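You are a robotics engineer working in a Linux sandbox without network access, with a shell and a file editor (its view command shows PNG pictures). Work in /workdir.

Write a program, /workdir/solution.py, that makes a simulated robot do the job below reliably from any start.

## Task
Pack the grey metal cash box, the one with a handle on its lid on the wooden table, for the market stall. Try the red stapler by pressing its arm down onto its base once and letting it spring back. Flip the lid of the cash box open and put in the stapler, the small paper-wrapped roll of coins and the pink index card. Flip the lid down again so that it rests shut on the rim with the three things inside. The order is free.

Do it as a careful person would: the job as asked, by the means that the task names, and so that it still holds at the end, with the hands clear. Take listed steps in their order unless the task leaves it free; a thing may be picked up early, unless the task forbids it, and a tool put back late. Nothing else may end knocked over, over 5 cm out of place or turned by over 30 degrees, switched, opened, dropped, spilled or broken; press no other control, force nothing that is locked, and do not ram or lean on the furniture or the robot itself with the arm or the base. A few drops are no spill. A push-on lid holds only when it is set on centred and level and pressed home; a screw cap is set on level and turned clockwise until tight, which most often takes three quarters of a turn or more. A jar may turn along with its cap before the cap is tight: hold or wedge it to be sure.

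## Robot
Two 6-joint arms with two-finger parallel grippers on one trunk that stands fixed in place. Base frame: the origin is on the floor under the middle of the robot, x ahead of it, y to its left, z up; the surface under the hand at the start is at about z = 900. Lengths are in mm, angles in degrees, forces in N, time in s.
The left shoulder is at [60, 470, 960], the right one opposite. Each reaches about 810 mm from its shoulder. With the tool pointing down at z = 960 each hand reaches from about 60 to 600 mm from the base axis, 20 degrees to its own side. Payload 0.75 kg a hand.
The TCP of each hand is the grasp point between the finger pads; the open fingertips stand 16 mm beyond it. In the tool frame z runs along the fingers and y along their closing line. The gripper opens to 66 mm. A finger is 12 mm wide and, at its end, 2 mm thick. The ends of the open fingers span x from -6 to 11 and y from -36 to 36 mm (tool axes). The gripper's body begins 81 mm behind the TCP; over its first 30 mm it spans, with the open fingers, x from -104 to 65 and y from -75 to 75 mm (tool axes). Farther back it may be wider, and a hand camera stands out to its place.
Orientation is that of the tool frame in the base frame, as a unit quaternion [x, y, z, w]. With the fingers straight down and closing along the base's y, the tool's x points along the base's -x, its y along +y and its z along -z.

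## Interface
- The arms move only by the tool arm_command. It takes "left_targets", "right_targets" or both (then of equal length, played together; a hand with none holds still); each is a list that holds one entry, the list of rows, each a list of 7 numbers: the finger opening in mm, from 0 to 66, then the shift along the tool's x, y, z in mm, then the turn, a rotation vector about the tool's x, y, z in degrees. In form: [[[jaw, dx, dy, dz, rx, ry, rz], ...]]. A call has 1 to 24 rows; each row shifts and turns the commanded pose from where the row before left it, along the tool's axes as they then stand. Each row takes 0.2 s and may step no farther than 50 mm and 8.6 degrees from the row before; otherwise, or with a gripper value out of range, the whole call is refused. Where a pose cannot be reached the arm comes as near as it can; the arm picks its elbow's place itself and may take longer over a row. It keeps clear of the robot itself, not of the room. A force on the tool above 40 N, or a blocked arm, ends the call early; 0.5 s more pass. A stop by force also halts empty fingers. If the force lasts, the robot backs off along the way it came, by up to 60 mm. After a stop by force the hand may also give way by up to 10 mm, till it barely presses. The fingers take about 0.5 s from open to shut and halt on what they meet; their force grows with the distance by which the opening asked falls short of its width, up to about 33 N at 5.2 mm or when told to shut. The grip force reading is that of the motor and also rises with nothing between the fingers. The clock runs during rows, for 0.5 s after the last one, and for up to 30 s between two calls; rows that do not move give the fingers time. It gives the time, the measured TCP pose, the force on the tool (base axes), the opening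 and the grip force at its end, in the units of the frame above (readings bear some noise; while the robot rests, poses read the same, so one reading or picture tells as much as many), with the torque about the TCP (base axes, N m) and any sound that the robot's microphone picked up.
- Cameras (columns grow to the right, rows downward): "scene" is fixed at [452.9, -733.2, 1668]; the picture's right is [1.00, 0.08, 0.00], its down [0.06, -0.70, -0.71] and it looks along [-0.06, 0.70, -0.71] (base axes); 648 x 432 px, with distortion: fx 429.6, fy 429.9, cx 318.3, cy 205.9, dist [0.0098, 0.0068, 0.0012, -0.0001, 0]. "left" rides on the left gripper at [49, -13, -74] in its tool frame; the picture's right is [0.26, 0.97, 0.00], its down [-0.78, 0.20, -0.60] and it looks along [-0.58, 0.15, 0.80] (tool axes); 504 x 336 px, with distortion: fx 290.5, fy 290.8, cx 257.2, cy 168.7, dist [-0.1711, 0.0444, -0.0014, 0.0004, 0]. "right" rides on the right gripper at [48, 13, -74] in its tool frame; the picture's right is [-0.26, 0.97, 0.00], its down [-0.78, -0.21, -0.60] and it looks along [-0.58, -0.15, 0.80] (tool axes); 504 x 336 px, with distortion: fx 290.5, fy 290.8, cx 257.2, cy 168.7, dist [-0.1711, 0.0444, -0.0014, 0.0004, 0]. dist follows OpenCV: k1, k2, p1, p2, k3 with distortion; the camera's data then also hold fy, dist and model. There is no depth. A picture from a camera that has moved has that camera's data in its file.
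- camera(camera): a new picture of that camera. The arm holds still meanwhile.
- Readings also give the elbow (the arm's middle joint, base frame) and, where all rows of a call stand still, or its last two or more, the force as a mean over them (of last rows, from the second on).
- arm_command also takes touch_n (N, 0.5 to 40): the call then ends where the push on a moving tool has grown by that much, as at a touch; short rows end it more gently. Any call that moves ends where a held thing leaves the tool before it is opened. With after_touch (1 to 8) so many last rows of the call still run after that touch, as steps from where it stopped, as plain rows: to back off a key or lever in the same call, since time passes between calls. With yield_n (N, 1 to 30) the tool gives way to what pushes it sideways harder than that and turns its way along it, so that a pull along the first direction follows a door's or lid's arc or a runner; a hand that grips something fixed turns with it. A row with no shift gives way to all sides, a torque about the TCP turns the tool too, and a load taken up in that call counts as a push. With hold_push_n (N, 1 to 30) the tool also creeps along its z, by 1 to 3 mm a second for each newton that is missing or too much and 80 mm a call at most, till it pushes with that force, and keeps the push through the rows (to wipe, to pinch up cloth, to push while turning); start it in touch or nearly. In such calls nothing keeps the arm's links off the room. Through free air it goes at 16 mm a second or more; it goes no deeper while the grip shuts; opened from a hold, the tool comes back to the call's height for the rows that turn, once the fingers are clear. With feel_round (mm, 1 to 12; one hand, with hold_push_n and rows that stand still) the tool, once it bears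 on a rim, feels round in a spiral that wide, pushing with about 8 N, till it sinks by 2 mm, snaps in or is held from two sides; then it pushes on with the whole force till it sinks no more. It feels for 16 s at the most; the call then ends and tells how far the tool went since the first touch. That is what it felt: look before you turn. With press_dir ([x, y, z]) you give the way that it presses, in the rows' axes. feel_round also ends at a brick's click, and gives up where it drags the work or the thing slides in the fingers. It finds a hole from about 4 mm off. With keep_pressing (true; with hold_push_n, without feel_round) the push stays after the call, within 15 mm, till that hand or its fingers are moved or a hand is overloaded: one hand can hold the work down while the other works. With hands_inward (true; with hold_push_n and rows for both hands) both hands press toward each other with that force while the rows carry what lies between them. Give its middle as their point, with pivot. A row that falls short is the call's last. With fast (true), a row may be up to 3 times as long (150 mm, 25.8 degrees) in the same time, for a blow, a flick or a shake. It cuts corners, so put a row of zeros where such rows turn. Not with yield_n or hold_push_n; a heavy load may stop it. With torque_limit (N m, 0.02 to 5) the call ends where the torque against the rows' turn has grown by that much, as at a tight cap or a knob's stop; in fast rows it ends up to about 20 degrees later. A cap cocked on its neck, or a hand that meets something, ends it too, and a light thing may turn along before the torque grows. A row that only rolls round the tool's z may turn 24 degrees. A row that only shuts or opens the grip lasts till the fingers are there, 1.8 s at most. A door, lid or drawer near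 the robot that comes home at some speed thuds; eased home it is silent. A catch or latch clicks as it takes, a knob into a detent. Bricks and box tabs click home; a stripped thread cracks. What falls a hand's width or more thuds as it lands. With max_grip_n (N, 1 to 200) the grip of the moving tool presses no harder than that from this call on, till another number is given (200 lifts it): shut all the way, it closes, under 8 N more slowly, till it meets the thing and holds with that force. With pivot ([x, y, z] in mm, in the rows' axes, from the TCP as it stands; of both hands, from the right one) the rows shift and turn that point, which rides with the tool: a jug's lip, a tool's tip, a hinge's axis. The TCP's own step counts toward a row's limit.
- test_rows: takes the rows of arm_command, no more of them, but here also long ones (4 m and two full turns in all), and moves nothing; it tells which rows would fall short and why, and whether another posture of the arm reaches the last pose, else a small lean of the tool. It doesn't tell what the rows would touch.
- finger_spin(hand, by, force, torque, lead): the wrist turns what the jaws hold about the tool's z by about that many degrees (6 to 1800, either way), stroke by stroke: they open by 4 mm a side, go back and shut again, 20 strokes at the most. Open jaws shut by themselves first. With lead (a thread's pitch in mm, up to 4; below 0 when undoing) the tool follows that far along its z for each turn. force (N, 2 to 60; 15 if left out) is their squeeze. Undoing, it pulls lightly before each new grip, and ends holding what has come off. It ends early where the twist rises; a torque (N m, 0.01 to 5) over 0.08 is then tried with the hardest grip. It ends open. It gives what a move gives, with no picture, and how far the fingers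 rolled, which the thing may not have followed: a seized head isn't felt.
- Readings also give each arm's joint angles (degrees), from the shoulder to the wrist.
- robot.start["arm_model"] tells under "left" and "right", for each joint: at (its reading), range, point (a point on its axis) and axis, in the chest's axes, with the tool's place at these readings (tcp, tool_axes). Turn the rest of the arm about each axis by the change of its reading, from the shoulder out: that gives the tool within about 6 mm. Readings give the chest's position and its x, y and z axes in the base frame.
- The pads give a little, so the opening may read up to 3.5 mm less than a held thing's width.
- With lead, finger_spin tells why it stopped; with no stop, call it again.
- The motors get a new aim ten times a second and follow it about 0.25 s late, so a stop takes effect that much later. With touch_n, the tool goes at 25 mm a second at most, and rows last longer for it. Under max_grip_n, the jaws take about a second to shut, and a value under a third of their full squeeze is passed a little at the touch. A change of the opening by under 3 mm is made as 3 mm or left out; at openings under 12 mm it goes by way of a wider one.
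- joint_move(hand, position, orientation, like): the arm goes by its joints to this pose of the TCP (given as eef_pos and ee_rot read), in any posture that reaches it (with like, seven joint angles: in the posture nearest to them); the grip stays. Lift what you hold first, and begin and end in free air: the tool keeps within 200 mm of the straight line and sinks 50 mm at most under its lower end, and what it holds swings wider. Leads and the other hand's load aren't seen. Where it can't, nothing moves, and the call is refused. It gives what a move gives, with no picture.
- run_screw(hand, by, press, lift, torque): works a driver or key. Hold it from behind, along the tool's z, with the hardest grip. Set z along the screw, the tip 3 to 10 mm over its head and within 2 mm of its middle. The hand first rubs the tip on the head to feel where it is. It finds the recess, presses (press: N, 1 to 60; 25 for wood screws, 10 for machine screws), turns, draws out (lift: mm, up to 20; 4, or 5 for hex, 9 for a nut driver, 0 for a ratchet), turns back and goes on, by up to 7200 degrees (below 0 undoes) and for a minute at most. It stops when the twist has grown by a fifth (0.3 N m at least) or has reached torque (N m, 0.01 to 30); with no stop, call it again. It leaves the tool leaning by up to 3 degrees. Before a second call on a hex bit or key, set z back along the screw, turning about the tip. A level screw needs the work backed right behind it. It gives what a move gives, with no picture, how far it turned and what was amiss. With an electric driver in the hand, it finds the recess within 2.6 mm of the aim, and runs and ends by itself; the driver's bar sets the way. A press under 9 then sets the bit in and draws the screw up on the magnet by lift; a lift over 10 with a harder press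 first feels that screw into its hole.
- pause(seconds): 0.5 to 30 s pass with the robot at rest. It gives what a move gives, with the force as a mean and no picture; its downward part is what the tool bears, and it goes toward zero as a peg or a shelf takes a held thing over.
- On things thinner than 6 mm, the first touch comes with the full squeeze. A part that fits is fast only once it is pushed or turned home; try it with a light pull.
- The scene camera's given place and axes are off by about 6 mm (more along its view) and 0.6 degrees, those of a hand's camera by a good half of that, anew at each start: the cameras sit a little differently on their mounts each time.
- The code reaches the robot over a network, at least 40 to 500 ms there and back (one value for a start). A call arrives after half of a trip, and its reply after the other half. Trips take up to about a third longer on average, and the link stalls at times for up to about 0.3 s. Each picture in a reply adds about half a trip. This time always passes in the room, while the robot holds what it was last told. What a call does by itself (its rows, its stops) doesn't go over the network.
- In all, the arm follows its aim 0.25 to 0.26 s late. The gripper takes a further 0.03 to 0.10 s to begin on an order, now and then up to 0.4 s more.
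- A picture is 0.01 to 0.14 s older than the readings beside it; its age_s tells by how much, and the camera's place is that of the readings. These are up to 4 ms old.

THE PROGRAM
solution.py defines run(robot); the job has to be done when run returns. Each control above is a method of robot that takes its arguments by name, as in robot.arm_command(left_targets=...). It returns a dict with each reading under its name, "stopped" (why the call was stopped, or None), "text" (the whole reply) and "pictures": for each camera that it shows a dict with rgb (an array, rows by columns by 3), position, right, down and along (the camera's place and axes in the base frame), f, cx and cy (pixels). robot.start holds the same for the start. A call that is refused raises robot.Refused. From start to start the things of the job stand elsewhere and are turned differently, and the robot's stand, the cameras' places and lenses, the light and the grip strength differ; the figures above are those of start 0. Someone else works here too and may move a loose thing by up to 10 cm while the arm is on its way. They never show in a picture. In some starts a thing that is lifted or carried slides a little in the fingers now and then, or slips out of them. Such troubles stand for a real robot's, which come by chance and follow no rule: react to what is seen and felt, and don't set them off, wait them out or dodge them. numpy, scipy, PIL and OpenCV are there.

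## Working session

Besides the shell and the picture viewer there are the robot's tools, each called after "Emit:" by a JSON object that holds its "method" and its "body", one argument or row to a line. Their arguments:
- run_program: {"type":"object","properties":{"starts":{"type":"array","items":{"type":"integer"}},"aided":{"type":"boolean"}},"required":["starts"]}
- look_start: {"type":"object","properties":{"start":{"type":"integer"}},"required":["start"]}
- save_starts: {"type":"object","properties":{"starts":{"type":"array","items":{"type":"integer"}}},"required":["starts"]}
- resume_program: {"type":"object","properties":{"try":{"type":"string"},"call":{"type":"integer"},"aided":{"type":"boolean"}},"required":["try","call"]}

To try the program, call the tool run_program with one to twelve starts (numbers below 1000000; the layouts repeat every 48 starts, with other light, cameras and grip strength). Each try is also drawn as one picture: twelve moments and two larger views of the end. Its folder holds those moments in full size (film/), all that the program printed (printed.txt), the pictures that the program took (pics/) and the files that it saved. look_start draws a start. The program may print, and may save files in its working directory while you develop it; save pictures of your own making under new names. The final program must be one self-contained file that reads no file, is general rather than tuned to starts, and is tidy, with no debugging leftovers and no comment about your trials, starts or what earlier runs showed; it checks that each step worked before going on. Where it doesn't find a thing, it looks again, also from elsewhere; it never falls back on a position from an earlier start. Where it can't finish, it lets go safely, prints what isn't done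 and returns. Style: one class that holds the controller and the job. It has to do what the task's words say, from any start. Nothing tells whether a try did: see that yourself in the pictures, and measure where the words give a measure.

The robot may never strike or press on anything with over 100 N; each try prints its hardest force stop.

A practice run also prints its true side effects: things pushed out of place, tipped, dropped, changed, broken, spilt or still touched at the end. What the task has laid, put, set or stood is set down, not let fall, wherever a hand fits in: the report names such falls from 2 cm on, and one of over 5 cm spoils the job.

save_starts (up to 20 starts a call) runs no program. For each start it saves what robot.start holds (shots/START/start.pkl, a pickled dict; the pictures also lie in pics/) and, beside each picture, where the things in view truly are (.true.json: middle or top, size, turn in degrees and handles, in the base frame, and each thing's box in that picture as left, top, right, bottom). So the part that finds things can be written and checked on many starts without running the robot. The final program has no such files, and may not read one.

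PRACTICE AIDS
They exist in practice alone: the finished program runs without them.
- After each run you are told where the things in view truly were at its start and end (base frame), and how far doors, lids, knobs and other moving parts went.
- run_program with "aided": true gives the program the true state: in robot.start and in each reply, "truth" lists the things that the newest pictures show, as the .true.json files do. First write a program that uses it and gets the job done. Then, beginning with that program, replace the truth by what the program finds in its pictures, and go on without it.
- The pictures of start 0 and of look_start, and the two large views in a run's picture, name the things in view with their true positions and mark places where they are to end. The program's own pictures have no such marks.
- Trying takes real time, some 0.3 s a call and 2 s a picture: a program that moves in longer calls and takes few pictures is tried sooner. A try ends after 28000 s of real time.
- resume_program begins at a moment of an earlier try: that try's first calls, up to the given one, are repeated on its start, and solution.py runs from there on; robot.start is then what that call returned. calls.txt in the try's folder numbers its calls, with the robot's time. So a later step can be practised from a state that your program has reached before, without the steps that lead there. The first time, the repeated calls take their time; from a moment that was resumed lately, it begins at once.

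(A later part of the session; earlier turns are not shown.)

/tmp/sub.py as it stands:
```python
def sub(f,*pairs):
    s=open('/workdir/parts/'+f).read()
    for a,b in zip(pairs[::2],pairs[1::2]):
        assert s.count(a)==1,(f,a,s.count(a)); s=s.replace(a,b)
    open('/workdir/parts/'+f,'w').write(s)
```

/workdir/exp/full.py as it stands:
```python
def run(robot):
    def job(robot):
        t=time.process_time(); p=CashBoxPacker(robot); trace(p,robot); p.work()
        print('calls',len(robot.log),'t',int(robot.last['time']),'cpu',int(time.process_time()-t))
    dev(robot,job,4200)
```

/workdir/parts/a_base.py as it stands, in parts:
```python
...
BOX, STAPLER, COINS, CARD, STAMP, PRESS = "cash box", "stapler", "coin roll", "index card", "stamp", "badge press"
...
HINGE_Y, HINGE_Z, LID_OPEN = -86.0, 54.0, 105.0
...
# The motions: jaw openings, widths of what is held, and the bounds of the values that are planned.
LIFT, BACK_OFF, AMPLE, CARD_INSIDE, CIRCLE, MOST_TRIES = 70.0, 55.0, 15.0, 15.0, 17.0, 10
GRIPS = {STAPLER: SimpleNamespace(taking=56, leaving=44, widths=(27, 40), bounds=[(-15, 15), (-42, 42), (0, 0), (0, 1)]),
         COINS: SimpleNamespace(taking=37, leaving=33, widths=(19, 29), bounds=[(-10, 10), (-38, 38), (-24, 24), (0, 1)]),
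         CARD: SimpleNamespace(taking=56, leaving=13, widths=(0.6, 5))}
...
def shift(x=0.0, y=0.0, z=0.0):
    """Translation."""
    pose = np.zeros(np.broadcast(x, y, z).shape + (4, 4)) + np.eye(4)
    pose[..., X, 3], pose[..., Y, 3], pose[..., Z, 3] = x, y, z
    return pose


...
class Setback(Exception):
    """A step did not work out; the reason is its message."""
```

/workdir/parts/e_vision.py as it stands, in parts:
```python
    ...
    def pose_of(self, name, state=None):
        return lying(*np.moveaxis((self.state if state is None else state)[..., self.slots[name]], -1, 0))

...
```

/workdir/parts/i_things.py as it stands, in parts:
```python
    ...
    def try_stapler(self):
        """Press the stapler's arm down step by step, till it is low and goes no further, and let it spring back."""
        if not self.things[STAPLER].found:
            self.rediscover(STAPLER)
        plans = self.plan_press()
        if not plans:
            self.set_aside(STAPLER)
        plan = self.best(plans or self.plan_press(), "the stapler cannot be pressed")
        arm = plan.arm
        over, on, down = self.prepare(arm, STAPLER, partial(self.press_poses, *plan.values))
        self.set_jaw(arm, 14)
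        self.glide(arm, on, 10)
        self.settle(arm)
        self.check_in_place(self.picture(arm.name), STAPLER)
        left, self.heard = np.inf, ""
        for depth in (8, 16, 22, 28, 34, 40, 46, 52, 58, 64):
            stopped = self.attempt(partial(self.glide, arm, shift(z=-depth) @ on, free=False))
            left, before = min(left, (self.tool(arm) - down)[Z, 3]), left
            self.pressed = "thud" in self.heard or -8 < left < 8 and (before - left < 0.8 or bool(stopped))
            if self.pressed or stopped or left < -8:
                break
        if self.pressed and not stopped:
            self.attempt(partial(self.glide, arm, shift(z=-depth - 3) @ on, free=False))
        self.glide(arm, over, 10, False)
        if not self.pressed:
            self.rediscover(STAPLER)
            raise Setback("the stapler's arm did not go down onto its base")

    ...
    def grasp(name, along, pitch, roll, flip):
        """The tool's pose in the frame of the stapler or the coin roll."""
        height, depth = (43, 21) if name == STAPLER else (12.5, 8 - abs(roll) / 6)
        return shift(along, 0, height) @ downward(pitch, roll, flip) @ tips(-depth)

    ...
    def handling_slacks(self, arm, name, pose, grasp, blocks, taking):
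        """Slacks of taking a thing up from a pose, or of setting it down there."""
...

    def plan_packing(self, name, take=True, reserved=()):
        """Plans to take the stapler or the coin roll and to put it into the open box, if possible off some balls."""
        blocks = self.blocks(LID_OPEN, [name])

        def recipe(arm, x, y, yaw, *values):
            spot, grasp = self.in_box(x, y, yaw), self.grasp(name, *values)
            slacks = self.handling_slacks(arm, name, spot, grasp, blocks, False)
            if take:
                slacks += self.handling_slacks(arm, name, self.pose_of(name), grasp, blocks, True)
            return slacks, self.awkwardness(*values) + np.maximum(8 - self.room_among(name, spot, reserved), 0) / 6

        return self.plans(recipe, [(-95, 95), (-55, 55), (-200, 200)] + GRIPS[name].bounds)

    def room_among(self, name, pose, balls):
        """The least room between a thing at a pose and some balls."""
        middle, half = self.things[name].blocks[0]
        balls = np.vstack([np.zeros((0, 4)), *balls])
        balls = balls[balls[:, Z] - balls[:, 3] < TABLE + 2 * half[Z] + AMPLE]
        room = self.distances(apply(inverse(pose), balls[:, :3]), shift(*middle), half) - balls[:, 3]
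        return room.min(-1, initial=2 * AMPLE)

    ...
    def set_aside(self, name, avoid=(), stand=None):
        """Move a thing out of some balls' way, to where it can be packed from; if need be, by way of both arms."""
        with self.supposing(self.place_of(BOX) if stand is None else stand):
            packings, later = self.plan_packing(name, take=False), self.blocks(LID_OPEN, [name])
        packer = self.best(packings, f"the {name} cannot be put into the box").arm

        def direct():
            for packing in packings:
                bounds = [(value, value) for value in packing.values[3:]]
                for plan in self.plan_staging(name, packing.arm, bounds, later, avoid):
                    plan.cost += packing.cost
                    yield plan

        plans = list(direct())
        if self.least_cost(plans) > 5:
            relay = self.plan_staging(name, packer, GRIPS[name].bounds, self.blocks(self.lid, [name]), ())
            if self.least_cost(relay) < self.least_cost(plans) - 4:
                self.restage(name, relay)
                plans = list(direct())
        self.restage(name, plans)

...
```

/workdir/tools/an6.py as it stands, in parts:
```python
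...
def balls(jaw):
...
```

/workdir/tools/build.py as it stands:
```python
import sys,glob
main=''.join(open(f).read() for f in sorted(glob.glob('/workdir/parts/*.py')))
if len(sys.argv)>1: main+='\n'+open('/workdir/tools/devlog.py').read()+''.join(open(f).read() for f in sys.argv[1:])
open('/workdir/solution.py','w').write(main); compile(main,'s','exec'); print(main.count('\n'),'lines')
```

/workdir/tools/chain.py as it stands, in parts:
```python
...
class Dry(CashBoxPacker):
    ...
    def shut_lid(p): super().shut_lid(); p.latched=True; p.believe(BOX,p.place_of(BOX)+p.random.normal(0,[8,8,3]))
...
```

```bash
cd /workdir/tools && python3 - <<'E'
from sub import sub
sub('i_things.py','''    def plan_packing(self, name, take=True, reserved=()):
        """Plans to take the stapler or the coin roll and to put it into the open box, if possible off some balls."""
        blocks = self.blocks(LID_OPEN, [name])
''','''    def later_blocks(self, name):
        """What a thing will be taken among, with the lid open. Opening it may push the box back a little."""
        blocks, recoil = self.blocks(LID_OPEN, [name]), shift(*-RECOIL * self.pose_of(BOX)[:3, Y])
        return blocks + [(block, recoil @ pose, half) for block, pose, half in blocks
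                         if block in (BOX, "lid") and not self.lid]

    def plan_packing(self, name, take=True, reserved=()):
        """Plans to take the stapler or the coin roll and to put it into the open box, if possible off some balls."""
        blocks, later = self.blocks(LID_OPEN, [name]), self.later_blocks(name)
''',
'self.handling_slacks(arm, name, self.pose_of(name), grasp, blocks, True)\n            return slacks, self.awk','self.handling_slacks(arm, name, self.pose_of(name), grasp, later, True)\n            return slacks, self.awk',
'take=False), self.blocks(LID_OPEN, [name])','take=False), self.later_blocks(name)',
'''        if not plans:
            self.set_aside(name)
            plans = self.plan_packing(name, reserved=reserved)
''','''        if not plans and not self.plan_taking(name):
            self.shut_lid()
            raise Setback(f"the open lid was in the way of the {name}")
        if not plans:
            self.set_aside(name)
            plans = self.plan_packing(name, reserved=reserved)
''',
'''    def room_among(self''','''    def plan_taking(self, name):
        blocks = self.blocks(self.lid, [name])

        def recipe(arm, *values):
            return self.handling_slacks(arm, name, self.pose_of(name), self.grasp(name, *values), blocks, True), 0

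        return self.plans(recipe, GRIPS[name].bounds)

    def room_among(self''')
sub('a_base.py','LIFT, BACK_OFF, AMPLE, CARD_INSIDE, CIRCLE, MOST_TRIES = 70.0, 55.0, 15.0, 15.0, 17.0, 10','LIFT, BACK_OFF, AMPLE, CARD_INSIDE, CIRCLE, RECOIL = 70.0, 55.0, 15.0, 15.0, 17.0, 22.0\nMOST_TRIES = 10')
E
cd ..; sh tools/allchain.sh 24 3 42 39 | sh tools/short.sh; python3 tools/build.py exp/full.py; rm -rf /tmp/parts_v5; cp -r parts /tmp/parts_v5
```

```text
3 27s ASIDE(coin) stage:r0.8 MOVE(-50,-16,-4) pack:r0.1 ASIDE(stap) stage:l0.6 pack:r0.5 MOVE(36,9,2)
24 27s ASIDE(stap) stage:l1.4 stage:r2.2 pack:r0.3 pack:r0.2
39 35s ASIDE(stap) stage:l0.0 stage:l4.2 ASIDE(coin) stage:r4.4 stage:l4.3 ASIDE(stap) stage:l0.5 pack:l1.8 pack:l0.5 pull:l4.1
42 29s ASIDE(stap) stage:l0.3 ASIDE(coin) stage:r1.3 ASIDE(stap) stage:l0.3 pack:r3.8 pack:l1.0 MOVE(26,21,-4)
2037 lines
```

Emit:
{"method": "run_program", "body": {
  "starts": [49,50,52,53,54,56,58,60,61,62,84,66],
  "aided": true
}}

```text
start 49: the program ran to its end; ended at 501 s after 268 calls; force stops 0; side effects: none; picture: runs/040_start49/film.png
truly, at the start (base frame, mm): stapler arm middle [349.0, 147.0, 941.0], turned to -0.0 degrees (shut 0.0, open 9.0); cash box lid middle [492.0, -11.0, 976.0], turned to -0.0 degrees (shut 0.0, open 105.0); stapler middle [350.0, 147.0, 916.0], turned 163.0 degrees; cash box middle [492.0, -13.0, 926.0], turned 172.0 degrees; coin roll middle [417.0, -268.0, 912.0], turned -51.0 degrees; index card middle [331.0, 347.0, 901.0], turned 110.0 degrees; rubber stamp middle [350.0, -281.0, 939.0], turned 90.0 degrees; postal scale middle [420.0, -610.0, 909.0], turned -90.0 degrees; postal scale tare button middle [334.0, -665.0, 919.0], slid to -0.0 (shut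 0.0, open 2.0)
truly, at the end (base frame, mm): cash box lid middle [487.0, -15.0, 976.0], turned to -0.0 degrees (shut 0.0, open 105.0); cash box middle [486.0, -17.0, 926.0], turned 172.0 degrees; rubber stamp middle [350.0, -281.0, 939.0], turned 90.0 degrees; postal scale middle [420.0, -610.0, 909.0], turned -90.0 degrees; postal scale tare button middle [334.0, -665.0, 919.0], slid to -0.0 (shut 0.0, open 2.0); microwave door middle [6.0, -708.0, 1001.0], turned to 0.0 degrees (shut 0.0, open 100.0)
truly, parts that move: stapler arm turns from 0 (shut) to 9 (open) degrees: -0 at the start, -0 to 9 on the way, -0 at the end; cash box lid turns from 0 (shut) to 105 (open) degrees: -0 at the start, -0 to 105 on the way, -0 at the end; postal scale tare button slides from 0 (shut) to 2 (open) mm: -0 at the start, -0 to -0 on the way, -0 at the end; badge press ram slides from 0 (shut) to 75 (open) mm: -0 at the start, -0 to -0 on the way, -0 at the end; badge press hand lever turns from 0 (shut) to 85 (open) degrees: -0 at the start, -0 to -0 on the way, -0 at the end; safe three key slides from 0 (shut) to 2 (open) mm: -0 at the start, -0 to -0 on the way, -0 at the end; safe two key slides from 0 (shut) to 2 (open) mm: -0 at the start, -0 to -0 on the way, -0 at the end; safe one key slides from 0 (shut) to 2 (open) mm: -0 at the start, -0 to -0 on the way, -0 at the end
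Could not yet put the coin roll in: stopped in row 12 (right hand): the held thing left the tool; the commanded pose is now the measured one.
calls 269 t 500 cpu 47

start 50: the program ran to its end; ended at 554 s after 272 calls; force stops 0; side effects: cash box was pushed out of place; picture: runs/040_start50/film.png
truly, at the start (base frame, mm): stapler arm middle [436.0, 232.0, 941.0], turned to -0.0 degrees (shut 0.0, open 9.0); cash box lid middle [534.0, 51.0, 976.0], turned to -0.0 degrees (shut 0.0, open 105.0); stapler middle [435.0, 232.0, 916.0], turned -9.0 degrees; cash box middle [534.0, 53.0, 926.0], turned 3.0 degrees; coin roll middle [361.0, 6.0, 912.0], turned 94.0 degrees; index card middle [442.0, 423.0, 901.0], turned 43.0 degrees; postal scale tare button middle [384.0, -615.0, 919.0], slid to -0.0 (shut 0.0, open 2.0); postal scale middle [470.0, -560.0, 909.0], turned -90.0 degrees; microwave door middle [56.0, -658.0, 1001.0], turned to 0.0 degrees (shut 0.0, open 100.0); rubber stamp middle [400.0, -217.0, 939.0], turned 90.0 degrees; outgoing parcel middle [500.0, -800.0, 934.0], turned 90.0 degrees
truly, at the end (base frame, mm): cash box lid middle [460.0, 43.0, 976.0], turned to -0.0 degrees (shut 0.0, open 105.0); cash box middle [460.0, 46.0, 926.0], turned 3.0 degrees; postal scale tare button middle [384.0, -615.0, 919.0], slid to -0.0 (shut 0.0, open 2.0); postal scale middle [470.0, -560.0, 909.0], turned -90.0 degrees; microwave door middle [56.0, -658.0, 1001.0], turned to 0.0 degrees (shut 0.0, open 100.0); rubber stamp middle [400.0, -217.0, 939.0], turned 90.0 degrees; outgoing parcel middle [500.0, -800.0, 934.0], turned 90.0 degrees
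truly, parts that move: stapler arm turns from 0 (shut) to 9 (open) degrees: -0 at the start, -0 to 9 on the way, -0 at the end; cash box lid turns from 0 (shut) to 105 (open) degrees: -0 at the start, -0 to 105 on the way, -0 at the end; postal scale tare button slides from 0 (shut) to 2 (open) mm: -0 at the start, -0 to -0 on the way, -0 at the end; microwave door turns from 0 (shut) to 100 (open) degrees: 0 at the start, 0 to 0 on the way, 0 at the end; badge press ram slides from 0 (shut) to 75 (open) mm: -0 at the start, -0 to -0 on the way, -0 at the end; binding punch punch lever turns from 0 (shut) to 70 (open) degrees: -0 at the start, -0 to -0 on the way, -0 at the end; badge press hand lever turns from 0 (shut) to 85 (open) degrees: -0 at the start, -0 to -0 on the way, -0 at the end; safe one key slides from 0 (shut) to 2 (open) mm: -0 at the start, -0 to -0 on the way, -0 at the end
Could not yet shut the lid: stopped in row 12 (left hand): the arm was blocked (hand on something outside); the commanded pose is now the measured one.
Could not yet press the lid home: the hand has met something.
calls 273 t 553 cpu 46

start 52: the program ran to its end; ended at 560 s after 280 calls; force stops 0; side effects: cash box was pushed out of place; picture: runs/040_start52/film.png
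truly, at the start (base frame, mm): stapler arm middle [411.0, 145.0, 941.0], turned to -0.0 degrees (shut 0.0, open 9.0); cash box lid middle [590.0, -106.0, 976.0], turned to -0.0 degrees (shut 0.0, open 105.0); stapler middle [412.0, 144.0, 916.0], turned 143.0 degrees; cash box middle [591.0, -108.0, 926.0], turned -162.0 degrees; coin roll middle [365.0, -274.0, 912.0], turned 110.0 degrees; index card middle [352.0, 322.0, 901.0], turned 11.0 degrees; rubber stamp middle [350.0, -380.0, 939.0], turned 90.0 degrees; postal scale middle [420.0, -610.0, 909.0], turned -90.0 degrees; postal scale tare button middle [334.0, -665.0, 919.0], slid to -0.0 (shut 0.0, open 2.0); badge press ram middle [705.0, -310.0, 1046.0], slid to -0.0 (shut 0.0, open 75.0)
truly, at the end (base frame, mm): stapler arm middle [411.0, -94.0, 947.0], turned to -0.0 degrees (shut 0.0, open 9.0); cash box lid middle [439.0, -93.0, 976.0], turned to -0.0 degrees (shut 0.0, open 105.0); stapler middle [410.0, -94.0, 922.0], turned -2.0 degrees; cash box middle [440.0, -95.0, 926.0], turned -161.0 degrees; coin roll middle [393.0, -147.0, 919.0], turned -180.0 degrees; index card middle [417.0, -108.0, 905.0], turned -74.0 degrees; rubber stamp middle [350.0, -380.0, 939.0], turned 90.0 degrees; postal scale tare button middle [334.0, -665.0, 919.0], slid to -0.0 (shut 0.0, open 2.0); postal scale middle [420.0, -610.0, 909.0], turned -90.0 degrees; microwave door middle [6.0, -708.0, 1001.0], turned to 0.0 degrees (shut 0.0, open 100.0)
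truly, parts that move: stapler arm turns from 0 (shut) to 9 (open) degrees: -0 at the start, -0 to 9 on the way, -0 at the end; cash box lid turns from 0 (shut) to 105 (open) degrees: -0 at the start, -0 to 105 on the way, -0 at the end; postal scale tare button slides from 0 (shut) to 2 (open) mm: -0 at the start, -0 to -0 on the way, -0 at the end; badge press ram slides from 0 (shut) to 75 (open) mm: -0 at the start, -0 to -0 on the way, -0 at the end; badge press hand lever turns from 0 (shut) to 85 (open) degrees: -0 at the start, -0 to -0 on the way, -0 at the end; binding punch punch lever turns from 0 (shut) to 70 (open) degrees: -0 at the start, -0 to -0 on the way, -0 at the end; safe two key slides from 0 (shut) to 2 (open) mm: -0 at the start, -0 to -0 on the way, -0 at the end; safe one key slides from 0 (shut) to 2 (open) mm: -0 at the start, -0 to -0 on the way, -0 at the end
Could not yet shut the lid: the lid is still open.
Could not yet shut the lid: the cash box has been moved.
calls 281 t 560 cpu 43

start 53: the program ran to its end; ended at 553 s after 310 calls; force stops 0; side effects: cash box was pushed out of place; picture: runs/040_start53/film.png
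truly, at the start (base frame, mm): stapler arm middle [485.0, 56.0, 941.0], turned to -0.0 degrees (shut 0.0, open 9.0); cash box lid middle [634.0, -202.0, 976.0], turned to -0.0 degrees (shut 0.0, open 105.0); stapler middle [485.0, 57.0, 916.0], turned -95.0 degrees; cash box middle [636.0, -202.0, 926.0], turned -87.0 degrees; coin roll middle [410.0, -199.0, 912.0], turned -99.0 degrees; index card middle [422.0, 261.0, 901.0], turned 91.0 degrees; rubber stamp middle [450.0, -382.0, 939.0], turned 90.0 degrees; postal scale middle [520.0, -710.0, 909.0], turned -90.0 degrees; microwave door middle [106.0, -808.0, 1001.0], turned to 0.0 degrees (shut 0.0, open 100.0)
truly, at the end (base frame, mm): cash box lid middle [461.0, -196.0, 976.0], turned to -0.0 degrees (shut 0.0, open 105.0); cash box middle [464.0, -196.0, 926.0], turned -91.0 degrees; index card middle [491.0, -191.0, 906.0], turned 82.0 degrees; rubber stamp middle [450.0, -382.0, 939.0], turned 90.0 degrees; badge press ram middle [805.0, -312.0, 1046.0], slid to -0.0 (shut 0.0, open 75.0); badge press hand lever middle [891.0, -342.0, 1213.0], turned to -0.0 degrees (shut 0.0, open 85.0); badge press middle [850.0, -312.0, 995.0], turned -90.0 degrees
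truly, parts that move: stapler arm turns from 0 (shut) to 9 (open) degrees: -0 at the start, -0 to 9 on the way, -0 at the end; cash box lid turns from 0 (shut) to 105 (open) degrees: -0 at the start, -0 to 105 on the way, -0 at the end; microwave door turns from 0 (shut) to 100 (open) degrees: 0 at the start, 0 to 0 on the way, 0 at the end; binding punch punch lever turns from 0 (shut) to 70 (open) degrees: -0 at the start, -0 to -0 on the way, -0 at the end; badge press ram slides from 0 (shut) to 75 (open) mm: -0 at the start, -0 to -0 on the way, -0 at the end; badge press hand lever turns from 0 (shut) to 85 (open) degrees: -0 at the start, -0 to -0 on the way, -0 at the end; safe two key slides from 0 (shut) to 2 (open) mm: -0 at the start, -0 to -0 on the way, -0 at the end; safe one key slides from 0 (shut) to 2 (open) mm: -0 at the start, -0 to -0 on the way, -0 at the end
Could not yet put the cash box back in its place: the cash box cannot be turned.
Could not yet put the cash box back in its place: the cash box cannot be turned.
Could not yet put the cash box back in its place: the cash box cannot be turned.
Could not yet put the cash box back in its place: the cash box cannot be turned.
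Could not yet put the cash box back in its place: the cash box cannot be turned.
Could not yet put the cash box back in its place: the cash box cannot be turned.
Could not yet put the cash box back in its place: the cash box cannot be turned.
Could not yet put the cash box back in its place: the cash box cannot be turned.
enough setbacks

start 54: the program ran to its end; ended at 385 s after 230 calls; force stops 0; side effects: none; picture: runs/040_start54/film.png
truly, at the start (base frame, mm): stapler arm middle [397.0, 118.0, 941.0], turned to -0.0 degrees (shut 0.0, open 9.0); cash box lid middle [561.0, -71.0, 976.0], turned to -0.0 degrees (shut 0.0, open 105.0); stapler middle [398.0, 117.0, 916.0], turned 156.0 degrees; cash box middle [561.0, -69.0, 926.0], turned -4.0 degrees; coin roll middle [387.0, -292.0, 912.0], turned -80.0 degrees; index card middle [402.0, 276.0, 901.0], turned -113.0 degrees; rubber stamp middle [400.0, -380.0, 939.0], turned 90.0 degrees; postal scale tare button middle [384.0, -665.0, 919.0], slid to -0.0 (shut 0.0, open 2.0); postal scale middle [470.0, -610.0, 909.0], turned -90.0 degrees; microwave door middle [56.0, -708.0, 1001.0], turned to 0.0 degrees (shut 0.0, open 100.0)
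truly, at the end (base frame, mm): stapler arm middle [537.0, -48.0, 947.0], turned to -0.0 degrees (shut 0.0, open 9.0); cash box lid middle [577.0, 86.0, 1034.0], turned to 105.0 degrees (shut 0.0, open 105.0); stapler middle [536.0, -48.0, 922.0], turned 25.0 degrees; cash box middle [566.0, -43.0, 926.0], turned -5.0 degrees; coin roll middle [499.0, 8.0, 916.0], turned 11.0 degrees; index card middle [562.0, -47.0, 905.0], turned -141.0 degrees; rubber stamp middle [400.0, -380.0, 939.0], turned 90.0 degrees; badge press ram middle [755.0, -310.0, 1046.0], slid to -0.0 (shut 0.0, open 75.0)
truly, parts that move: stapler arm turns from 0 (shut) to 9 (open) degrees: -0 at the start, -0 to 9 on the way, -0 at the end; cash box lid turns from 0 (shut) to 105 (open) degrees: -0 at the start, -0 to 105 on the way, 105 at the end; postal scale tare button slides from 0 (shut) to 2 (open) mm: -0 at the start, -0 to -0 on the way, -0 at the end; microwave door turns from 0 (shut) to 100 (open) degrees: 0 at the start, 0 to 0 on the way, 0 at the end; badge press ram slides from 0 (shut) to 75 (open) mm: -0 at the start, -0 to -0 on the way, -0 at the end; badge press hand lever turns from 0 (shut) to 85 (open) degrees: -0 at the start, -0 to -0 on the way, -0 at the end; binding punch punch lever turns from 0 (shut) to 70 (open) degrees: -0 at the start, -0 to -0 on the way, -0 at the end; safe one key slides from 0 (shut) to 2 (open) mm: -0 at the start, -0 to -0 on the way, -0 at the end
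Could not yet open the lid: the lid did not come up.
Could not yet shut the lid: the open lid is out of reach.
Could not yet shut the lid: the open lid is out of reach.
Could not yet shut the lid: the open lid is out of reach.
Could not yet shut the lid: the open lid is out of reach.
Could not yet shut the lid: the open lid is out of reach.
Could not yet shut the lid: the open lid is out of reach.
Could not yet shut the lid: the open lid is out of reach.
enough setbacks

start 56: the program ran to its end; ended at 764 s after 421 calls; force stops 0; side effects: cash box was pushed out of place; picture: runs/040_start56/film.png
truly, at the start (base frame, mm): stapler arm middle [386.0, 20.0, 941.0], turned to -0.0 degrees (shut 0.0, open 9.0); cash box lid middle [555.0, -199.0, 976.0], turned to -0.0 degrees (shut 0.0, open 105.0); stapler middle [387.0, 21.0, 916.0], turned -119.0 degrees; cash box middle [553.0, -199.0, 926.0], turned 82.0 degrees; coin roll middle [392.0, -288.0, 912.0], turned 108.0 degrees; index card middle [400.0, 140.0, 901.0], turned 0.0 degrees; rubber stamp middle [400.0, -430.0, 939.0], turned 90.0 degrees
truly, at the end (base frame, mm): cash box lid middle [486.0, -327.0, 976.0], turned to -0.0 degrees (shut 0.0, open 105.0); cash box middle [486.0, -325.0, 926.0], turned -9.0 degrees; index card middle [466.0, -322.0, 905.0], turned -9.0 degrees; rubber stamp middle [400.0, -430.0, 939.0], turned 90.0 degrees; postal scale middle [470.0, -660.0, 909.0], turned -90.0 degrees; badge press middle [800.0, -360.0, 995.0], turned -90.0 degrees
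truly, parts that move: stapler arm turns from 0 (shut) to 9 (open) degrees: -0 at the start, -0 to 9 on the way, -0 at the end; cash box lid turns from 0 (shut) to 105 (open) degrees: -0 at the start, -0 to 105 on the way, -0 at the end; safe two key slides from 0 (shut) to 2 (open) mm: -0 at the start, -0 to -0 on the way, -0 at the end; safe one key slides from 0 (shut) to 2 (open) mm: -0 at the start, -0 to -0 on the way, -0 at the end; badge press ram slides from 0 (shut) to 75 (open) mm: -0 at the start, -0 to -0 on the way, -0 at the end; safe three key slides from 0 (shut) to 2 (open) mm: -0 at the start, -0 to -0 on the way, -0 at the end; postal scale tare button slides from 0 (shut) to 2 (open) mm: -0 at the start, -0 to -0 on the way, -0 at the end
Could not yet open the lid: the lid did not come up.
Could not yet open the lid: the lid fell shut again.
Could not yet open the lid: the lid fell shut again.
Could not yet put the index card in: the hand has met something.
Could not yet put the index card in: the hand has met something.
Could not yet put the index card in: the hand has met something.
Could not yet shut the lid: the lid is still open.
Could not yet put the cash box back in its place: the cash box cannot be turned.
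enough setbacks

start 58: the program ran to its end; ended at 411 s after 232 calls; force stops 0; side effects: cash box was pushed out of place; picture: runs/040_start58/film.png
truly, at the start (base frame, mm): stapler arm middle [341.0, -30.0, 941.0], turned to -0.0 degrees (shut 0.0, open 9.0); cash box lid middle [569.0, -140.0, 976.0], turned to -0.0 degrees (shut 0.0, open 105.0); stapler middle [340.0, -29.0, 916.0], turned -45.0 degrees; cash box middle [569.0, -138.0, 926.0], turned 5.0 degrees; coin roll middle [399.0, -308.0, 912.0], turned 81.0 degrees; index card middle [375.0, 219.0, 901.0], turned 46.0 degrees; rubber stamp middle [350.0, -380.0, 939.0], turned 90.0 degrees
truly, at the end (base frame, mm): stapler arm middle [526.0, -210.0, 947.0], turned to -0.0 degrees (shut 0.0, open 9.0); cash box lid middle [549.0, -192.0, 976.0], turned to -0.0 degrees (shut 0.0, open 105.0); stapler middle [527.0, -210.0, 922.0], turned -163.0 degrees; cash box middle [549.0, -190.0, 926.0], turned 10.0 degrees; index card middle [562.0, -208.0, 905.0], turned 9.0 degrees; rubber stamp middle [350.0, -380.0, 939.0], turned 90.0 degrees
truly, parts that move: stapler arm turns from 0 (shut) to 9 (open) degrees: -0 at the start, -0 to 9 on the way, -0 at the end; cash box lid turns from 0 (shut) to 105 (open) degrees: -0 at the start, -0 to 105 on the way, -0 at the end; badge press ram slides from 0 (shut) to 75 (open) mm: -0 at the start, -0 to -0 on the way, 0 at the end; badge press hand lever turns from 0 (shut) to 85 (open) degrees: -0 at the start, -0 to -0 on the way, -0 at the end; binding punch punch lever turns from 0 (shut) to 70 (open) degrees: -0 at the start, -0 to -0 on the way, -0 at the end; safe three key slides from 0 (shut) to 2 (open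) mm: -0 at the start, -0 to -0 on the way, -0 at the end; safe two key slides from 0 (shut) to 2 (open) mm: -0 at the start, -0 to -0 on the way, -0 at the end; safe one key slides from 0 (shut) to 2 (open) mm: -0 at the start, -0 to -0 on the way, -0 at the end
Could not yet put the index card in: no clear way.
Could not yet put the stapler in: the stapler has been moved.
calls 233 t 411 cpu 41

start 60: the program ran to its end; ended at 609 s after 308 calls; force stops 0; side effects: none; picture: runs/040_start60/film.png
truly, at the start (base frame, mm): stapler arm middle [351.0, 100.0, 941.0], turned to -0.0 degrees (shut 0.0, open 9.0); cash box lid middle [494.0, -119.0, 976.0], turned to -0.0 degrees (shut 0.0, open 105.0); stapler middle [352.0, 99.0, 916.0], turned 132.0 degrees; cash box middle [492.0, -119.0, 926.0], turned 90.0 degrees; coin roll middle [357.0, -175.0, 912.0], turned 151.0 degrees; index card middle [383.0, 277.0, 901.0], turned -164.0 degrees; rubber stamp middle [350.0, -380.0, 939.0], turned 90.0 degrees; postal scale middle [420.0, -710.0, 909.0], turned -90.0 degrees; postal scale tare button middle [334.0, -765.0, 919.0], slid to -0.0 (shut 0.0, open 2.0); badge press ram middle [705.0, -310.0, 1046.0], slid to -0.0 (shut 0.0, open 75.0)
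truly, at the end (base frame, mm): cash box lid middle [493.0, -124.0, 976.0], turned to -0.0 degrees (shut 0.0, open 105.0); cash box middle [491.0, -124.0, 926.0], turned 89.0 degrees; index card middle [498.0, -114.0, 905.0], turned -105.0 degrees; rubber stamp middle [350.0, -380.0, 939.0], turned 90.0 degrees; postal scale middle [420.0, -710.0, 909.0], turned -90.0 degrees; postal scale tare button middle [334.0, -765.0, 919.0], slid to -0.0 (shut 0.0, open 2.0)
truly, parts that move: stapler arm turns from 0 (shut) to 9 (open) degrees: -0 at the start, -0 to 9 on the way, -0 at the end; cash box lid turns from 0 (shut) to 105 (open) degrees: -0 at the start, -0 to 105 on the way, -0 at the end; postal scale tare button slides from 0 (shut) to 2 (open) mm: -0 at the start, -0 to -0 on the way, -0 at the end; badge press ram slides from 0 (shut) to 75 (open) mm: -0 at the start, -0 to -0 on the way, -0 at the end; binding punch punch lever turns from 0 (shut) to 70 (open) degrees: -0 at the start, -0 to -0 on the way, -0 at the end; badge press hand lever turns from 0 (shut) to 85 (open) degrees: -0 at the start, -0 to -0 on the way, -0 at the end; safe one key slides from 0 (shut) to 2 (open) mm: -0 at the start, -0 to -0 on the way, -0 at the end; safe two key slides from 0 (shut) to 2 (open) mm: -0 at the start, -0 to -0 on the way, -0 at the end
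calls 309 t 608 cpu 46

start 61: the program ran to its end; ended at 560 s after 323 calls; force stops 0; side effects: cash box was pushed out of place; stamp was pushed out of place; picture: runs/040_start61/film.png
truly, at the start (base frame, mm): stapler arm middle [468.0, 66.0, 941.0], turned to -0.0 degrees (shut 0.0, open 9.0); cash box lid middle [524.0, -211.0, 976.0], turned to -0.0 degrees (shut 0.0, open 105.0); stapler middle [469.0, 67.0, 916.0], turned -116.0 degrees; cash box middle [522.0, -211.0, 926.0], turned 79.0 degrees; coin roll middle [389.0, -213.0, 912.0], turned 90.0 degrees; index card middle [398.0, 215.0, 901.0], turned 147.0 degrees; rubber stamp middle [400.0, -430.0, 939.0], turned 90.0 degrees; postal scale tare button middle [384.0, -715.0, 919.0], slid to -0.0 (shut 0.0, open 2.0); postal scale middle [470.0, -660.0, 909.0], turned -90.0 degrees; microwave door middle [56.0, -758.0, 1001.0], turned to 0.0 degrees (shut 0.0, open 100.0)
truly, at the end (base frame, mm): stapler arm middle [561.0, -499.0, 941.0], turned to -0.0 degrees (shut 0.0, open 9.0); cash box lid middle [447.0, -395.0, 976.0], turned to -0.0 degrees (shut 0.0, open 105.0); stapler middle [563.0, -498.0, 916.0], turned -168.0 degrees; cash box middle [447.0, -392.0, 926.0], turned -2.0 degrees; rubber stamp middle [377.0, -502.0, 939.0], turned 87.0 degrees; postal scale middle [470.0, -660.0, 909.0], turned -90.0 degrees; postal scale tare button middle [384.0, -715.0, 919.0], slid to -0.0 (shut 0.0, open 2.0); badge press ram middle [755.0, -360.0, 1046.0], slid to -0.0 (shut 0.0, open 75.0)
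truly, parts that move: stapler arm turns from 0 (shut) to 9 (open) degrees: -0 at the start, -0 to 9 on the way, -0 at the end; cash box lid turns from 0 (shut) to 105 (open) degrees: -0 at the start, -0 to 105 on the way, -0 at the end; postal scale tare button slides from 0 (shut) to 2 (open) mm: -0 at the start, -0 to -0 on the way, -0 at the end; microwave door turns from 0 (shut) to 100 (open) degrees: 0 at the start, 0 to 0 on the way, 0 at the end; badge press ram slides from 0 (shut) to 75 (open) mm: -0 at the start, -0 to -0 on the way, -0 at the end; badge press hand lever turns from 0 (shut) to 85 (open) degrees: -0 at the start, -0 to -0 on the way, -0 at the end; binding punch punch lever turns from 0 (shut) to 70 (open) degrees: -0 at the start, -0 to -0 on the way, -0 at the end; safe three key slides from 0 (shut) to 2 (open) mm: -0 at the start, -0 to -0 on the way, -0 at the end
Could not yet put the stapler in: the stapler has been moved.
Could not yet put the stapler in: the stapler has been moved.
Could not yet put the stapler in: the lid is still open.
Could not yet put the stapler in: the cash box was not where it had been.
Could not yet put the stapler in: the open lid was in the way of the stapler.
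Could not yet open the lid: the lid is out of reach.
Could not yet open the lid: the lid is out of reach.
Could not yet open the lid: the lid is out of reach.
enough setbacks

start 62: the program ran to its end; ended at 517 s after 305 calls; force stops 0; side effects: cash box was pushed out of place; picture: runs/040_start62/film.png
truly, at the start (base frame, mm): stapler arm middle [448.0, 3.0, 941.0], turned to -0.0 degrees (shut 0.0, open 9.0); cash box lid middle [590.0, -193.0, 976.0], turned to -0.0 degrees (shut 0.0, open 105.0); stapler middle [449.0, 4.0, 916.0], turned -153.0 degrees; cash box middle [590.0, -195.0, 926.0], turned 180.0 degrees; coin roll middle [465.0, -320.0, 912.0], turned 10.0 degrees; index card middle [412.0, 176.0, 901.0], turned 7.0 degrees; rubber stamp middle [400.0, -430.0, 939.0], turned 90.0 degrees; postal scale tare button middle [384.0, -715.0, 919.0], slid to -0.0 (shut 0.0, open 2.0); postal scale middle [470.0, -660.0, 909.0], turned -90.0 degrees; microwave door middle [56.0, -758.0, 1001.0], turned to 0.0 degrees (shut 0.0, open 100.0)
truly, at the end (base frame, mm): stapler arm middle [502.0, -145.0, 947.0], turned to -0.0 degrees (shut 0.0, open 9.0); cash box lid middle [485.0, -153.0, 976.0], turned to -0.0 degrees (shut 0.0, open 105.0); stapler middle [504.0, -145.0, 922.0], turned -173.0 degrees; cash box middle [486.0, -155.0, 926.0], turned -166.0 degrees; index card middle [480.0, -147.0, 905.0], turned -77.0 degrees; rubber stamp middle [400.0, -430.0, 939.0], turned 90.0 degrees; postal scale tare button middle [384.0, -715.0, 919.0], slid to -0.0 (shut 0.0, open 2.0); postal scale middle [470.0, -660.0, 909.0], turned -90.0 degrees; microwave door middle [56.0, -758.0, 1001.0], turned to 0.0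 degrees (shut 0.0, open 100.0)
truly, parts that move: stapler arm turns from 0 (shut) to 9 (open) degrees: -0 at the start, -0 to 9 on the way, -0 at the end; cash box lid turns from 0 (shut) to 105 (open) degrees: -0 at the start, -0 to 105 on the way, -0 at the end; postal scale tare button slides from 0 (shut) to 2 (open) mm: -0 at the start, -0 to -0 on the way, -0 at the end; microwave door turns from 0 (shut) to 100 (open) degrees: 0 at the start, 0 to 0 on the way, 0 at the end; badge press ram slides from 0 (shut) to 75 (open) mm: -0 at the start, -0 to -0 on the way, -0 at the end; binding punch punch lever turns from 0 (shut) to 70 (open) degrees: -0 at the start, -0 to -0 on the way, -0 at the end; badge press hand lever turns from 0 (shut) to 85 (open) degrees: -0 at the start, -0 to -0 on the way, -0 at the end; safe three key slides from 0 (shut) to 2 (open) mm: -0 at the start, -0 to -0 on the way, -0 at the end
Could not yet put the index card in: the index card has been moved.
calls 306 t 516 cpu 41

start 84: the program ran to its end; ended at 526 s after 280 calls; force stops 0; side effects: cash box was pushed out of place; record card was dropped, not set down; index card was let fall 18 cm into its place; picture: runs/040_start84/film.png
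truly, at the start (base frame, mm): stapler arm middle [380.0, 168.0, 941.0], turned to -0.0 degrees (shut 0.0, open 9.0); cash box lid middle [399.0, -38.0, 976.0], turned to -0.0 degrees (shut 0.0, open 105.0); stapler middle [381.0, 167.0, 916.0], turned 153.0 degrees; cash box middle [400.0, -36.0, 926.0], turned -20.0 degrees; coin roll middle [422.0, -263.0, 912.0], turned -140.0 degrees; index card middle [379.0, 309.0, 901.0], turned 47.0 degrees; postal scale middle [420.0, -610.0, 909.0], turned -90.0 degrees; postal scale tare button middle [334.0, -665.0, 919.0], slid to -0.0 (shut 0.0, open 2.0); rubber stamp middle [350.0, -273.0, 939.0], turned 90.0 degrees; microwave door middle [6.0, -708.0, 1001.0], turned to 0.0 degrees (shut 0.0, open 100.0)
truly, at the end (base frame, mm): stapler arm middle [445.0, -5.0, 947.0], turned to -0.0 degrees (shut 0.0, open 9.0); cash box lid middle [486.0, 142.0, 1034.0], turned to 105.0 degrees (shut 0.0, open 105.0); stapler middle [446.0, -5.0, 922.0], turned 161.0 degrees; cash box middle [424.0, 28.0, 926.0], turned -28.0 degrees; coin roll middle [386.0, 63.0, 916.0], turned 26.0 degrees; index card middle [459.0, -18.0, 905.0], turned -28.0 degrees; rubber stamp middle [350.0, -273.0, 939.0], turned 90.0 degrees; postal scale middle [420.0, -610.0, 909.0], turned -90.0 degrees; postal scale tare button middle [334.0, -665.0, 919.0], slid to -0.0 (shut 0.0, open 2.0); microwave door middle [6.0, -708.0, 1001.0], turned to 0.0 degrees (shut 0.0, open 100.0)
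truly, parts that move: stapler arm turns from 0 (shut) to 9 (open) degrees: -0 at the start, -0 to 9 on the way, -0 at the end; cash box lid turns from 0 (shut) to 105 (open) degrees: -0 at the start, -0 to 105 on the way, 105 at the end; postal scale tare button slides from 0 (shut) to 2 (open) mm: -0 at the start, -0 to -0 on the way, -0 at the end; microwave door turns from 0 (shut) to 100 (open) degrees: 0 at the start, 0 to 0 on the way, 0 at the end; binding punch punch lever turns from 0 (shut) to 70 (open) degrees: -0 at the start, -0 to -0 on the way, -0 at the end; badge press ram slides from 0 (shut) to 75 (open) mm: -0 at the start, -0 to -0 on the way, -0 at the end; badge press hand lever turns from 0 (shut) to 85 (open) degrees: -0 at the start, -0 to -0 on the way, -0 at the end; safe three key slides from 0 (shut) to 2 (open) mm: -0 at the start, -0 to -0 on the way, -0 at the end
Could not yet put the index card in: stopped in row 15 (left hand): the held thing left the tool; the commanded pose is now the measured one.
Could not yet put the stapler in: the open lid was in the way of the stapler.
Could not yet open the lid: the stapler does not show where it was.
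Could not yet open the lid: the stapler has been moved.
Could not yet open the lid: the stapler has been moved.
Could not yet shut the lid: the open lid is out of reach.
Could not yet shut the lid: the open lid is out of reach.
Could not yet shut the lid: the open lid is out of reach.
enough setbacks

start 66: the program ran to its end; ended at 280 s after 112 calls; force stops 0; side effects: none; picture: runs/040_start66/film.png
truly, at the start (base frame, mm): stapler arm middle [346.0, 273.0, 941.0], turned to -0.0 degrees (shut 0.0, open 9.0); cash box lid middle [441.0, 65.0, 976.0], turned to -0.0 degrees (shut 0.0, open 105.0); stapler middle [345.0, 272.0, 916.0], turned 39.0 degrees; cash box middle [439.0, 65.0, 926.0], turned 91.0 degrees; coin roll middle [422.0, -157.0, 912.0], turned 136.0 degrees; index card middle [355.0, 416.0, 901.0], turned -171.0 degrees; postal scale tare button middle [334.0, -615.0, 919.0], slid to -0.0 (shut 0.0, open 2.0); postal scale middle [420.0, -560.0, 909.0], turned -90.0 degrees; rubber stamp middle [350.0, -212.0, 939.0], turned 90.0 degrees; outgoing parcel middle [450.0, -800.0, 934.0], turned 90.0 degrees
truly, at the end (base frame, mm): stapler arm middle [346.0, 273.0, 941.0], turned to -0.0 degrees (shut 0.0, open 9.0); cash box lid middle [441.0, 65.0, 976.0], turned to -0.0 degrees (shut 0.0, open 105.0); stapler middle [345.0, 272.0, 916.0], turned 39.0 degrees; cash box middle [439.0, 65.0, 926.0], turned 91.0 degrees; coin roll middle [308.0, -111.0, 912.0], turned -84.0 degrees; index card middle [355.0, 416.0, 901.0], turned -171.0 degrees; postal scale tare button middle [334.0, -615.0, 919.0], slid to -0.0 (shut 0.0, open 2.0); postal scale middle [420.0, -560.0, 909.0], turned -90.0 degrees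; rubber stamp middle [350.0, -212.0, 939.0], turned 90.0 degrees; microwave door middle [6.0, -658.0, 1001.0], turned to 0.0 degrees (shut 0.0, open 100.0); outgoing parcel middle [450.0, -800.0, 934.0], turned 90.0 degrees; badge press ram middle [705.0, -142.0, 1046.0], slid to -0.0 (shut 0.0, open 75.0)
truly, parts that move: stapler arm turns from 0 (shut) to 9 (open) degrees: -0 at the start, -0 to 9 on the way, -0 at the end; cash box lid turns from 0 (shut) to 105 (open) degrees: -0 at the start, -0 to -0 on the way, -0 at the end; postal scale tare button slides from 0 (shut) to 2 (open) mm: -0 at the start, -0 to -0 on the way, -0 at the end; binding punch punch lever turns from 0 (shut) to 70 (open) degrees: -0 at the start, -0 to -0 on the way, -0 at the end; microwave door turns from 0 (shut) to 100 (open) degrees: 0 at the start, 0 to 0 on the way, 0 at the end; badge press ram slides from 0 (shut) to 75 (open) mm: -0 at the start, -0 to -0 on the way, -0 at the end; badge press hand lever turns from 0 (shut) to 85 (open) degrees: -0 at the start, -0 to -0 on the way, -0 at the end; safe two key slides from 0 (shut) to 2 (open) mm: -0 at the start, -0 to -0 on the way, -0 at the end
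Could not yet open the lid: the coin roll has been moved.
Could not yet open the lid: the coin roll has been moved.
Could not yet open the lid: there is no other place for the coin roll.
Could not yet open the lid: there is no other place for the coin roll.
Could not yet open the lid: there is no other place for the coin roll.
Could not yet open the lid: there is no other place for the coin roll.
Could not yet open the lid: there is no other place for the coin roll.
Could not yet open the lid: there is no other place for the coin roll.
enough setbacks
```

```bash
cd /workdir && for s in 49 50 52 53 58 62; do echo "== $s"; grep -A17 -m1 ">> shut_lid" runs/040_start$s/trace.txt | grep -v "  see\|travel\|set_jaw.*w 6[56]" | sed -E 's/ (stap|coin|inde)\[[^]]*\]//g' | cut -c1-130; done
```

```text
== 49
223 >> shut_lid t=415 cpu=44 real=690
229 set_jaw l [ 412  -72 1128] e [1 0 0] F [1 0 3] el76 w 44.1   
230 glide l [ 415 -103 1124] e [-2 -2  1] F [-11  16  -1] el67 w 44.1   
232 glide l [ 420 -127 1119] e [-1 -1  0] F [-13  16  -2] el60 w 44.1   
233 set_jaw l [ 420 -127 1116] e [ 0 -2 -3] F [-11  13   0] el59 w 14.4  cash[446,1,926,173,0] lid104.9  
234 glide l [ 434  -24 1113] e [ 0 -1 -3] F [ 11 -11  -4] el90 w 11.3  lid69.4  
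235 glide l [ 437  -19 1133] e [-1 -1 -6] F [ -2   0 -12] el79 w 65.9  lid61.6  
236 glide l [ 449   75 1027] e [-3 -2 -2] F [ 3 -6  2] el95 w 65.9  cash[446,2,926,173,0] lid13.8  
237 glide l [ 450   79 1003] e [-3 -4  0] F [ 2 -7  3] el97 w 65.9  lid5.6  
238 glide l [ 459  116 1005] e [3 5 3] F [15 -9 -4] el99 w 65.9  cash[446,4,926,173,0] lid-0.0 click 
239 glide l [ 462  140 1016] e [2 4 2] F [15 -7 -3] el100 w 65.9   
239 >> inspect  t=446 cpu=45 real=737
== 50
199 >> shut_lid t=394 cpu=39 real=584
206 set_jaw l [ 575   92 1128] e [0 0 0] F [ 1 -2  5] el78 w 44.0   
207 glide l [ 603   85 1121] e [-1 -1 -2] F [-15  13  -3] el70 w 44.0   
209 glide l [ 628   81 1119] e [0 0 0] F [-18  15  -2] el63 w 44.2   
210 set_jaw l [ 629   80 1116] e [ 1 -1 -3] F [-7  4  2] el62 w 15.1  cash[506,40,926,-75,0] lid104.8  
211 glide l [ 527   53 1114] e [-1 -1 -3] F [  8 -10  -4] el86 w 11.5  lid68.8  
212 glide l [ 524   50 1133] e [ 1  0 -6] F [  0   3 -12] el74 w 66.1  lid61.8  
213 glide l [ 433   22 1025] e [ 2  1 -4] F [-5 21 -2] el73 w 66.1  cash[505,40,926,-75,0] lid12.8  
214 glide l [ 429   22 1003] e [4 2 0] F [ 2 10  0] el73 w 66.1  lid5.3  
215 glide l [402  16 999] e [ 4  4 -3] F [ 13 -16  -8] el74 w 66.1  cash[479,32,927,-77,0] lid4.0  
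216 glide l [ 376    9 1009] e [ 3  3 -4] F [  6   2 -12] el73 w 66.1  cash[453,23,926,-78,0] lid7.4  
216 >> inspect  t=437 cpu=41 real=644
== 52
207 >> shut_lid t=412 cpu=35 real=666
213 set_jaw r [ 622 -203 1126] e [-1  1  0] F [1 1 5] el78 w 44.0   
214 glide r [ 652 -206 1119] e [ 0  1 -4] F [-17  -9  -4] el71 w 44.0   
217 glide r [ 676 -209 1117] e [-1  1 -2] F [-19 -10  -3] el65 w 44.0   
218 set_jaw r [ 677 -209 1113] e [ 0  1 -5] F [-16  -8   0] el65 w 14.5   
219 glide r [ 586 -161 1112] e [ 1  0 -4] F [ 1 -2  3] el86 w 11.7  lid70.4  
220 glide r [ 585 -158 1132] e [ 3 -2 -7] F [ -1  -2 -12] el72 w 66.0  lid62.8  
221 glide r [ 501 -111 1026] e [ 1 -2 -4] F [ -8 -19  -4] el69 w 66.0  cash[559,-147,926,-119,0] lid13.8  
222 glide r [ 496 -109 1001] e [ 2 -4 -2] F [8 2 1] el70 w 65.6  lid5.3  
223 glide r [471 -97 998] e [ 2 -4 -4] F [  0 -13  -1] el70 w 65.6  cash[536,-132,926,-117,0] lid4.4  
224 glide r [ 451  -84 1009] e [ 3 -3 -4] F [  9  -2 -12] el69 w 65.6  cash[514,-118,926,-116,0] lid8.2  
224 >> inspect  t=452 cpu=36 real=723
== 53
247 >> shut_lid t=437 cpu=39 real=715
256 set_jaw r [ 645 -211 1129] e [1 1 0] F [-17 -11  -4] el76 w 44.0   
257 glide r [ 672 -211 1123] e [-1  1 -1] F [-20 -11  -3] el69 w 44.0   
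259 glide r [ 698 -211 1120] e [0 0 0] F [-22 -12  -3] el61 w 44.0   
260 set_jaw r [ 699 -211 1117] e [ 1  0 -3] F [-14  -6   0] el61 w 13.2  cash[576,-180,926,-100,0]  
261 glide r [ 597 -192 1114] e [ 1  0 -3] F [17 13 -5] el93 w 10.8  lid70.0  
262 glide r [ 593 -188 1132] e [ 1  1 -7] F [  2   0 -12] el82 w 66.0  lid61.1  
263 glide r [ 500 -172 1026] e [ 2 -2 -4] F [8 2 3] el102 w 66.0  cash[575,-180,927,-100,0] lid13.1  
264 glide r [ 494 -171 1002] e [ 2 -3 -1] F [ 6 -2  2] el104 w 66.0  cash[573,-180,926,-100,0] lid5.0  
265 glide r [ 465 -164 1001] e [ 1 -2 -2] F [19 13 -9] el106 w 66.0  cash[544,-174,926,-100,0] lid4.6  
266 glide r [ 439 -159 1011] e [ 0 -1 -3] F [17 14 -8] el108 w 66.0  cash[517,-167,926,-99,0] lid8.1  
266 >> inspect  t=475 cpu=41 real=773
== 58
194 >> shut_lid t=340 cpu=39 real=519
201 set_jaw r [ 530  -46 1126] e [1 0 0] F [3 2 6] el78 w 44.0   
202 glide r [ 541  -19 1124] e [ 1 -1  2] F [-18 -13  -3] el70 w 44.0   
206 glide r [ 549    4 1118] e [ 0 -1 -1] F [-15 -12  -1] el64 w 44.0   
207 set_jaw r [ 549    5 1117] e [ 0 -1 -2] F [-14 -11   0] el64 w 14.4  lid104.9  
208 glide r [ 557  -98 1114] e [ 0  0 -2] F [4 2 6] el86 w 11.2  lid70.0  
209 glide r [ 560 -102 1132] e [ 0  1 -7] F [ -3  -2 -11] el73 w 66.0  lid61.3  
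210 glide r [ 568 -195 1023] e [-3  4 -6] F [-20   1  -3] el71 w 66.0  cash[568,-125,926,4,0] lid12.1  
211 glide r [ 569 -199 1002] e [-3  6 -1] F [-17   5  -1] el71 w 66.0  lid4.8  
212 glide r [ 571 -229  997] e [-3  4 -5] F [25 11 -6] el72 w 66.0  cash[573,-154,926,2,0] lid3.3  
213 glide r [ 573 -252 1009] e [-3  7 -5] F [  7   9 -10] el70 w 66.0  cash[571,-179,926,5,0] lid7.4  
213 >> inspect  t=378 cpu=40 real=576
== 62
238 >> shut_lid t=397 cpu=38 real=585
246 set_jaw r [ 601 -258 1133] e [1 2 2] F [-13 -14  -4] el73 w 44.0   
247 glide r [ 628 -274 1124] e [ 2 -1 -1] F [-15 -10  -4] el70 w 44.0   
251 glide r [ 649 -287 1118] e [ 0 -2 -2] F [-17  -9  -4] el67 w 44.0   
252 set_jaw r [ 649 -286 1116] e [ 1 -2 -3] F [-19 -12   0] el67 w 13.2   
253 glide r [ 570 -221 1114] e [ 2 -2 -3] F [-6 -8  2] el82 w 10.8  cash[548,-204,926,-129,0] lid69.7  
254 glide r [ 567 -217 1132] e [ 2 -2 -7] F [ -1  -3 -13] el70 w 66.0  lid61.5  
255 glide r [ 495 -156 1021] e [ 3 -2 -9] F [ -1 -13  -2] el71 w 66.0  cash[547,-204,926,-129,0] lid11.7  
256 glide r [ 492 -154 1002] e [ 4 -5 -2] F [ 6 -4  2] el71 w 66.0  lid5.2  
257 glide r [ 466 -132 1001] e [ 0  0 -2] F [ -4 -23  -3] el70 w 66.0  cash[522,-180,926,-128,0] lid4.9  
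258 glide r [ 445 -113 1012] e [-1  2 -2] F [ -3 -22  -4] el67 w 66.0  cash[500,-161,926,-128,0] lid8.7  
258 >> inspect  t=435 cpu=39 real=642
```

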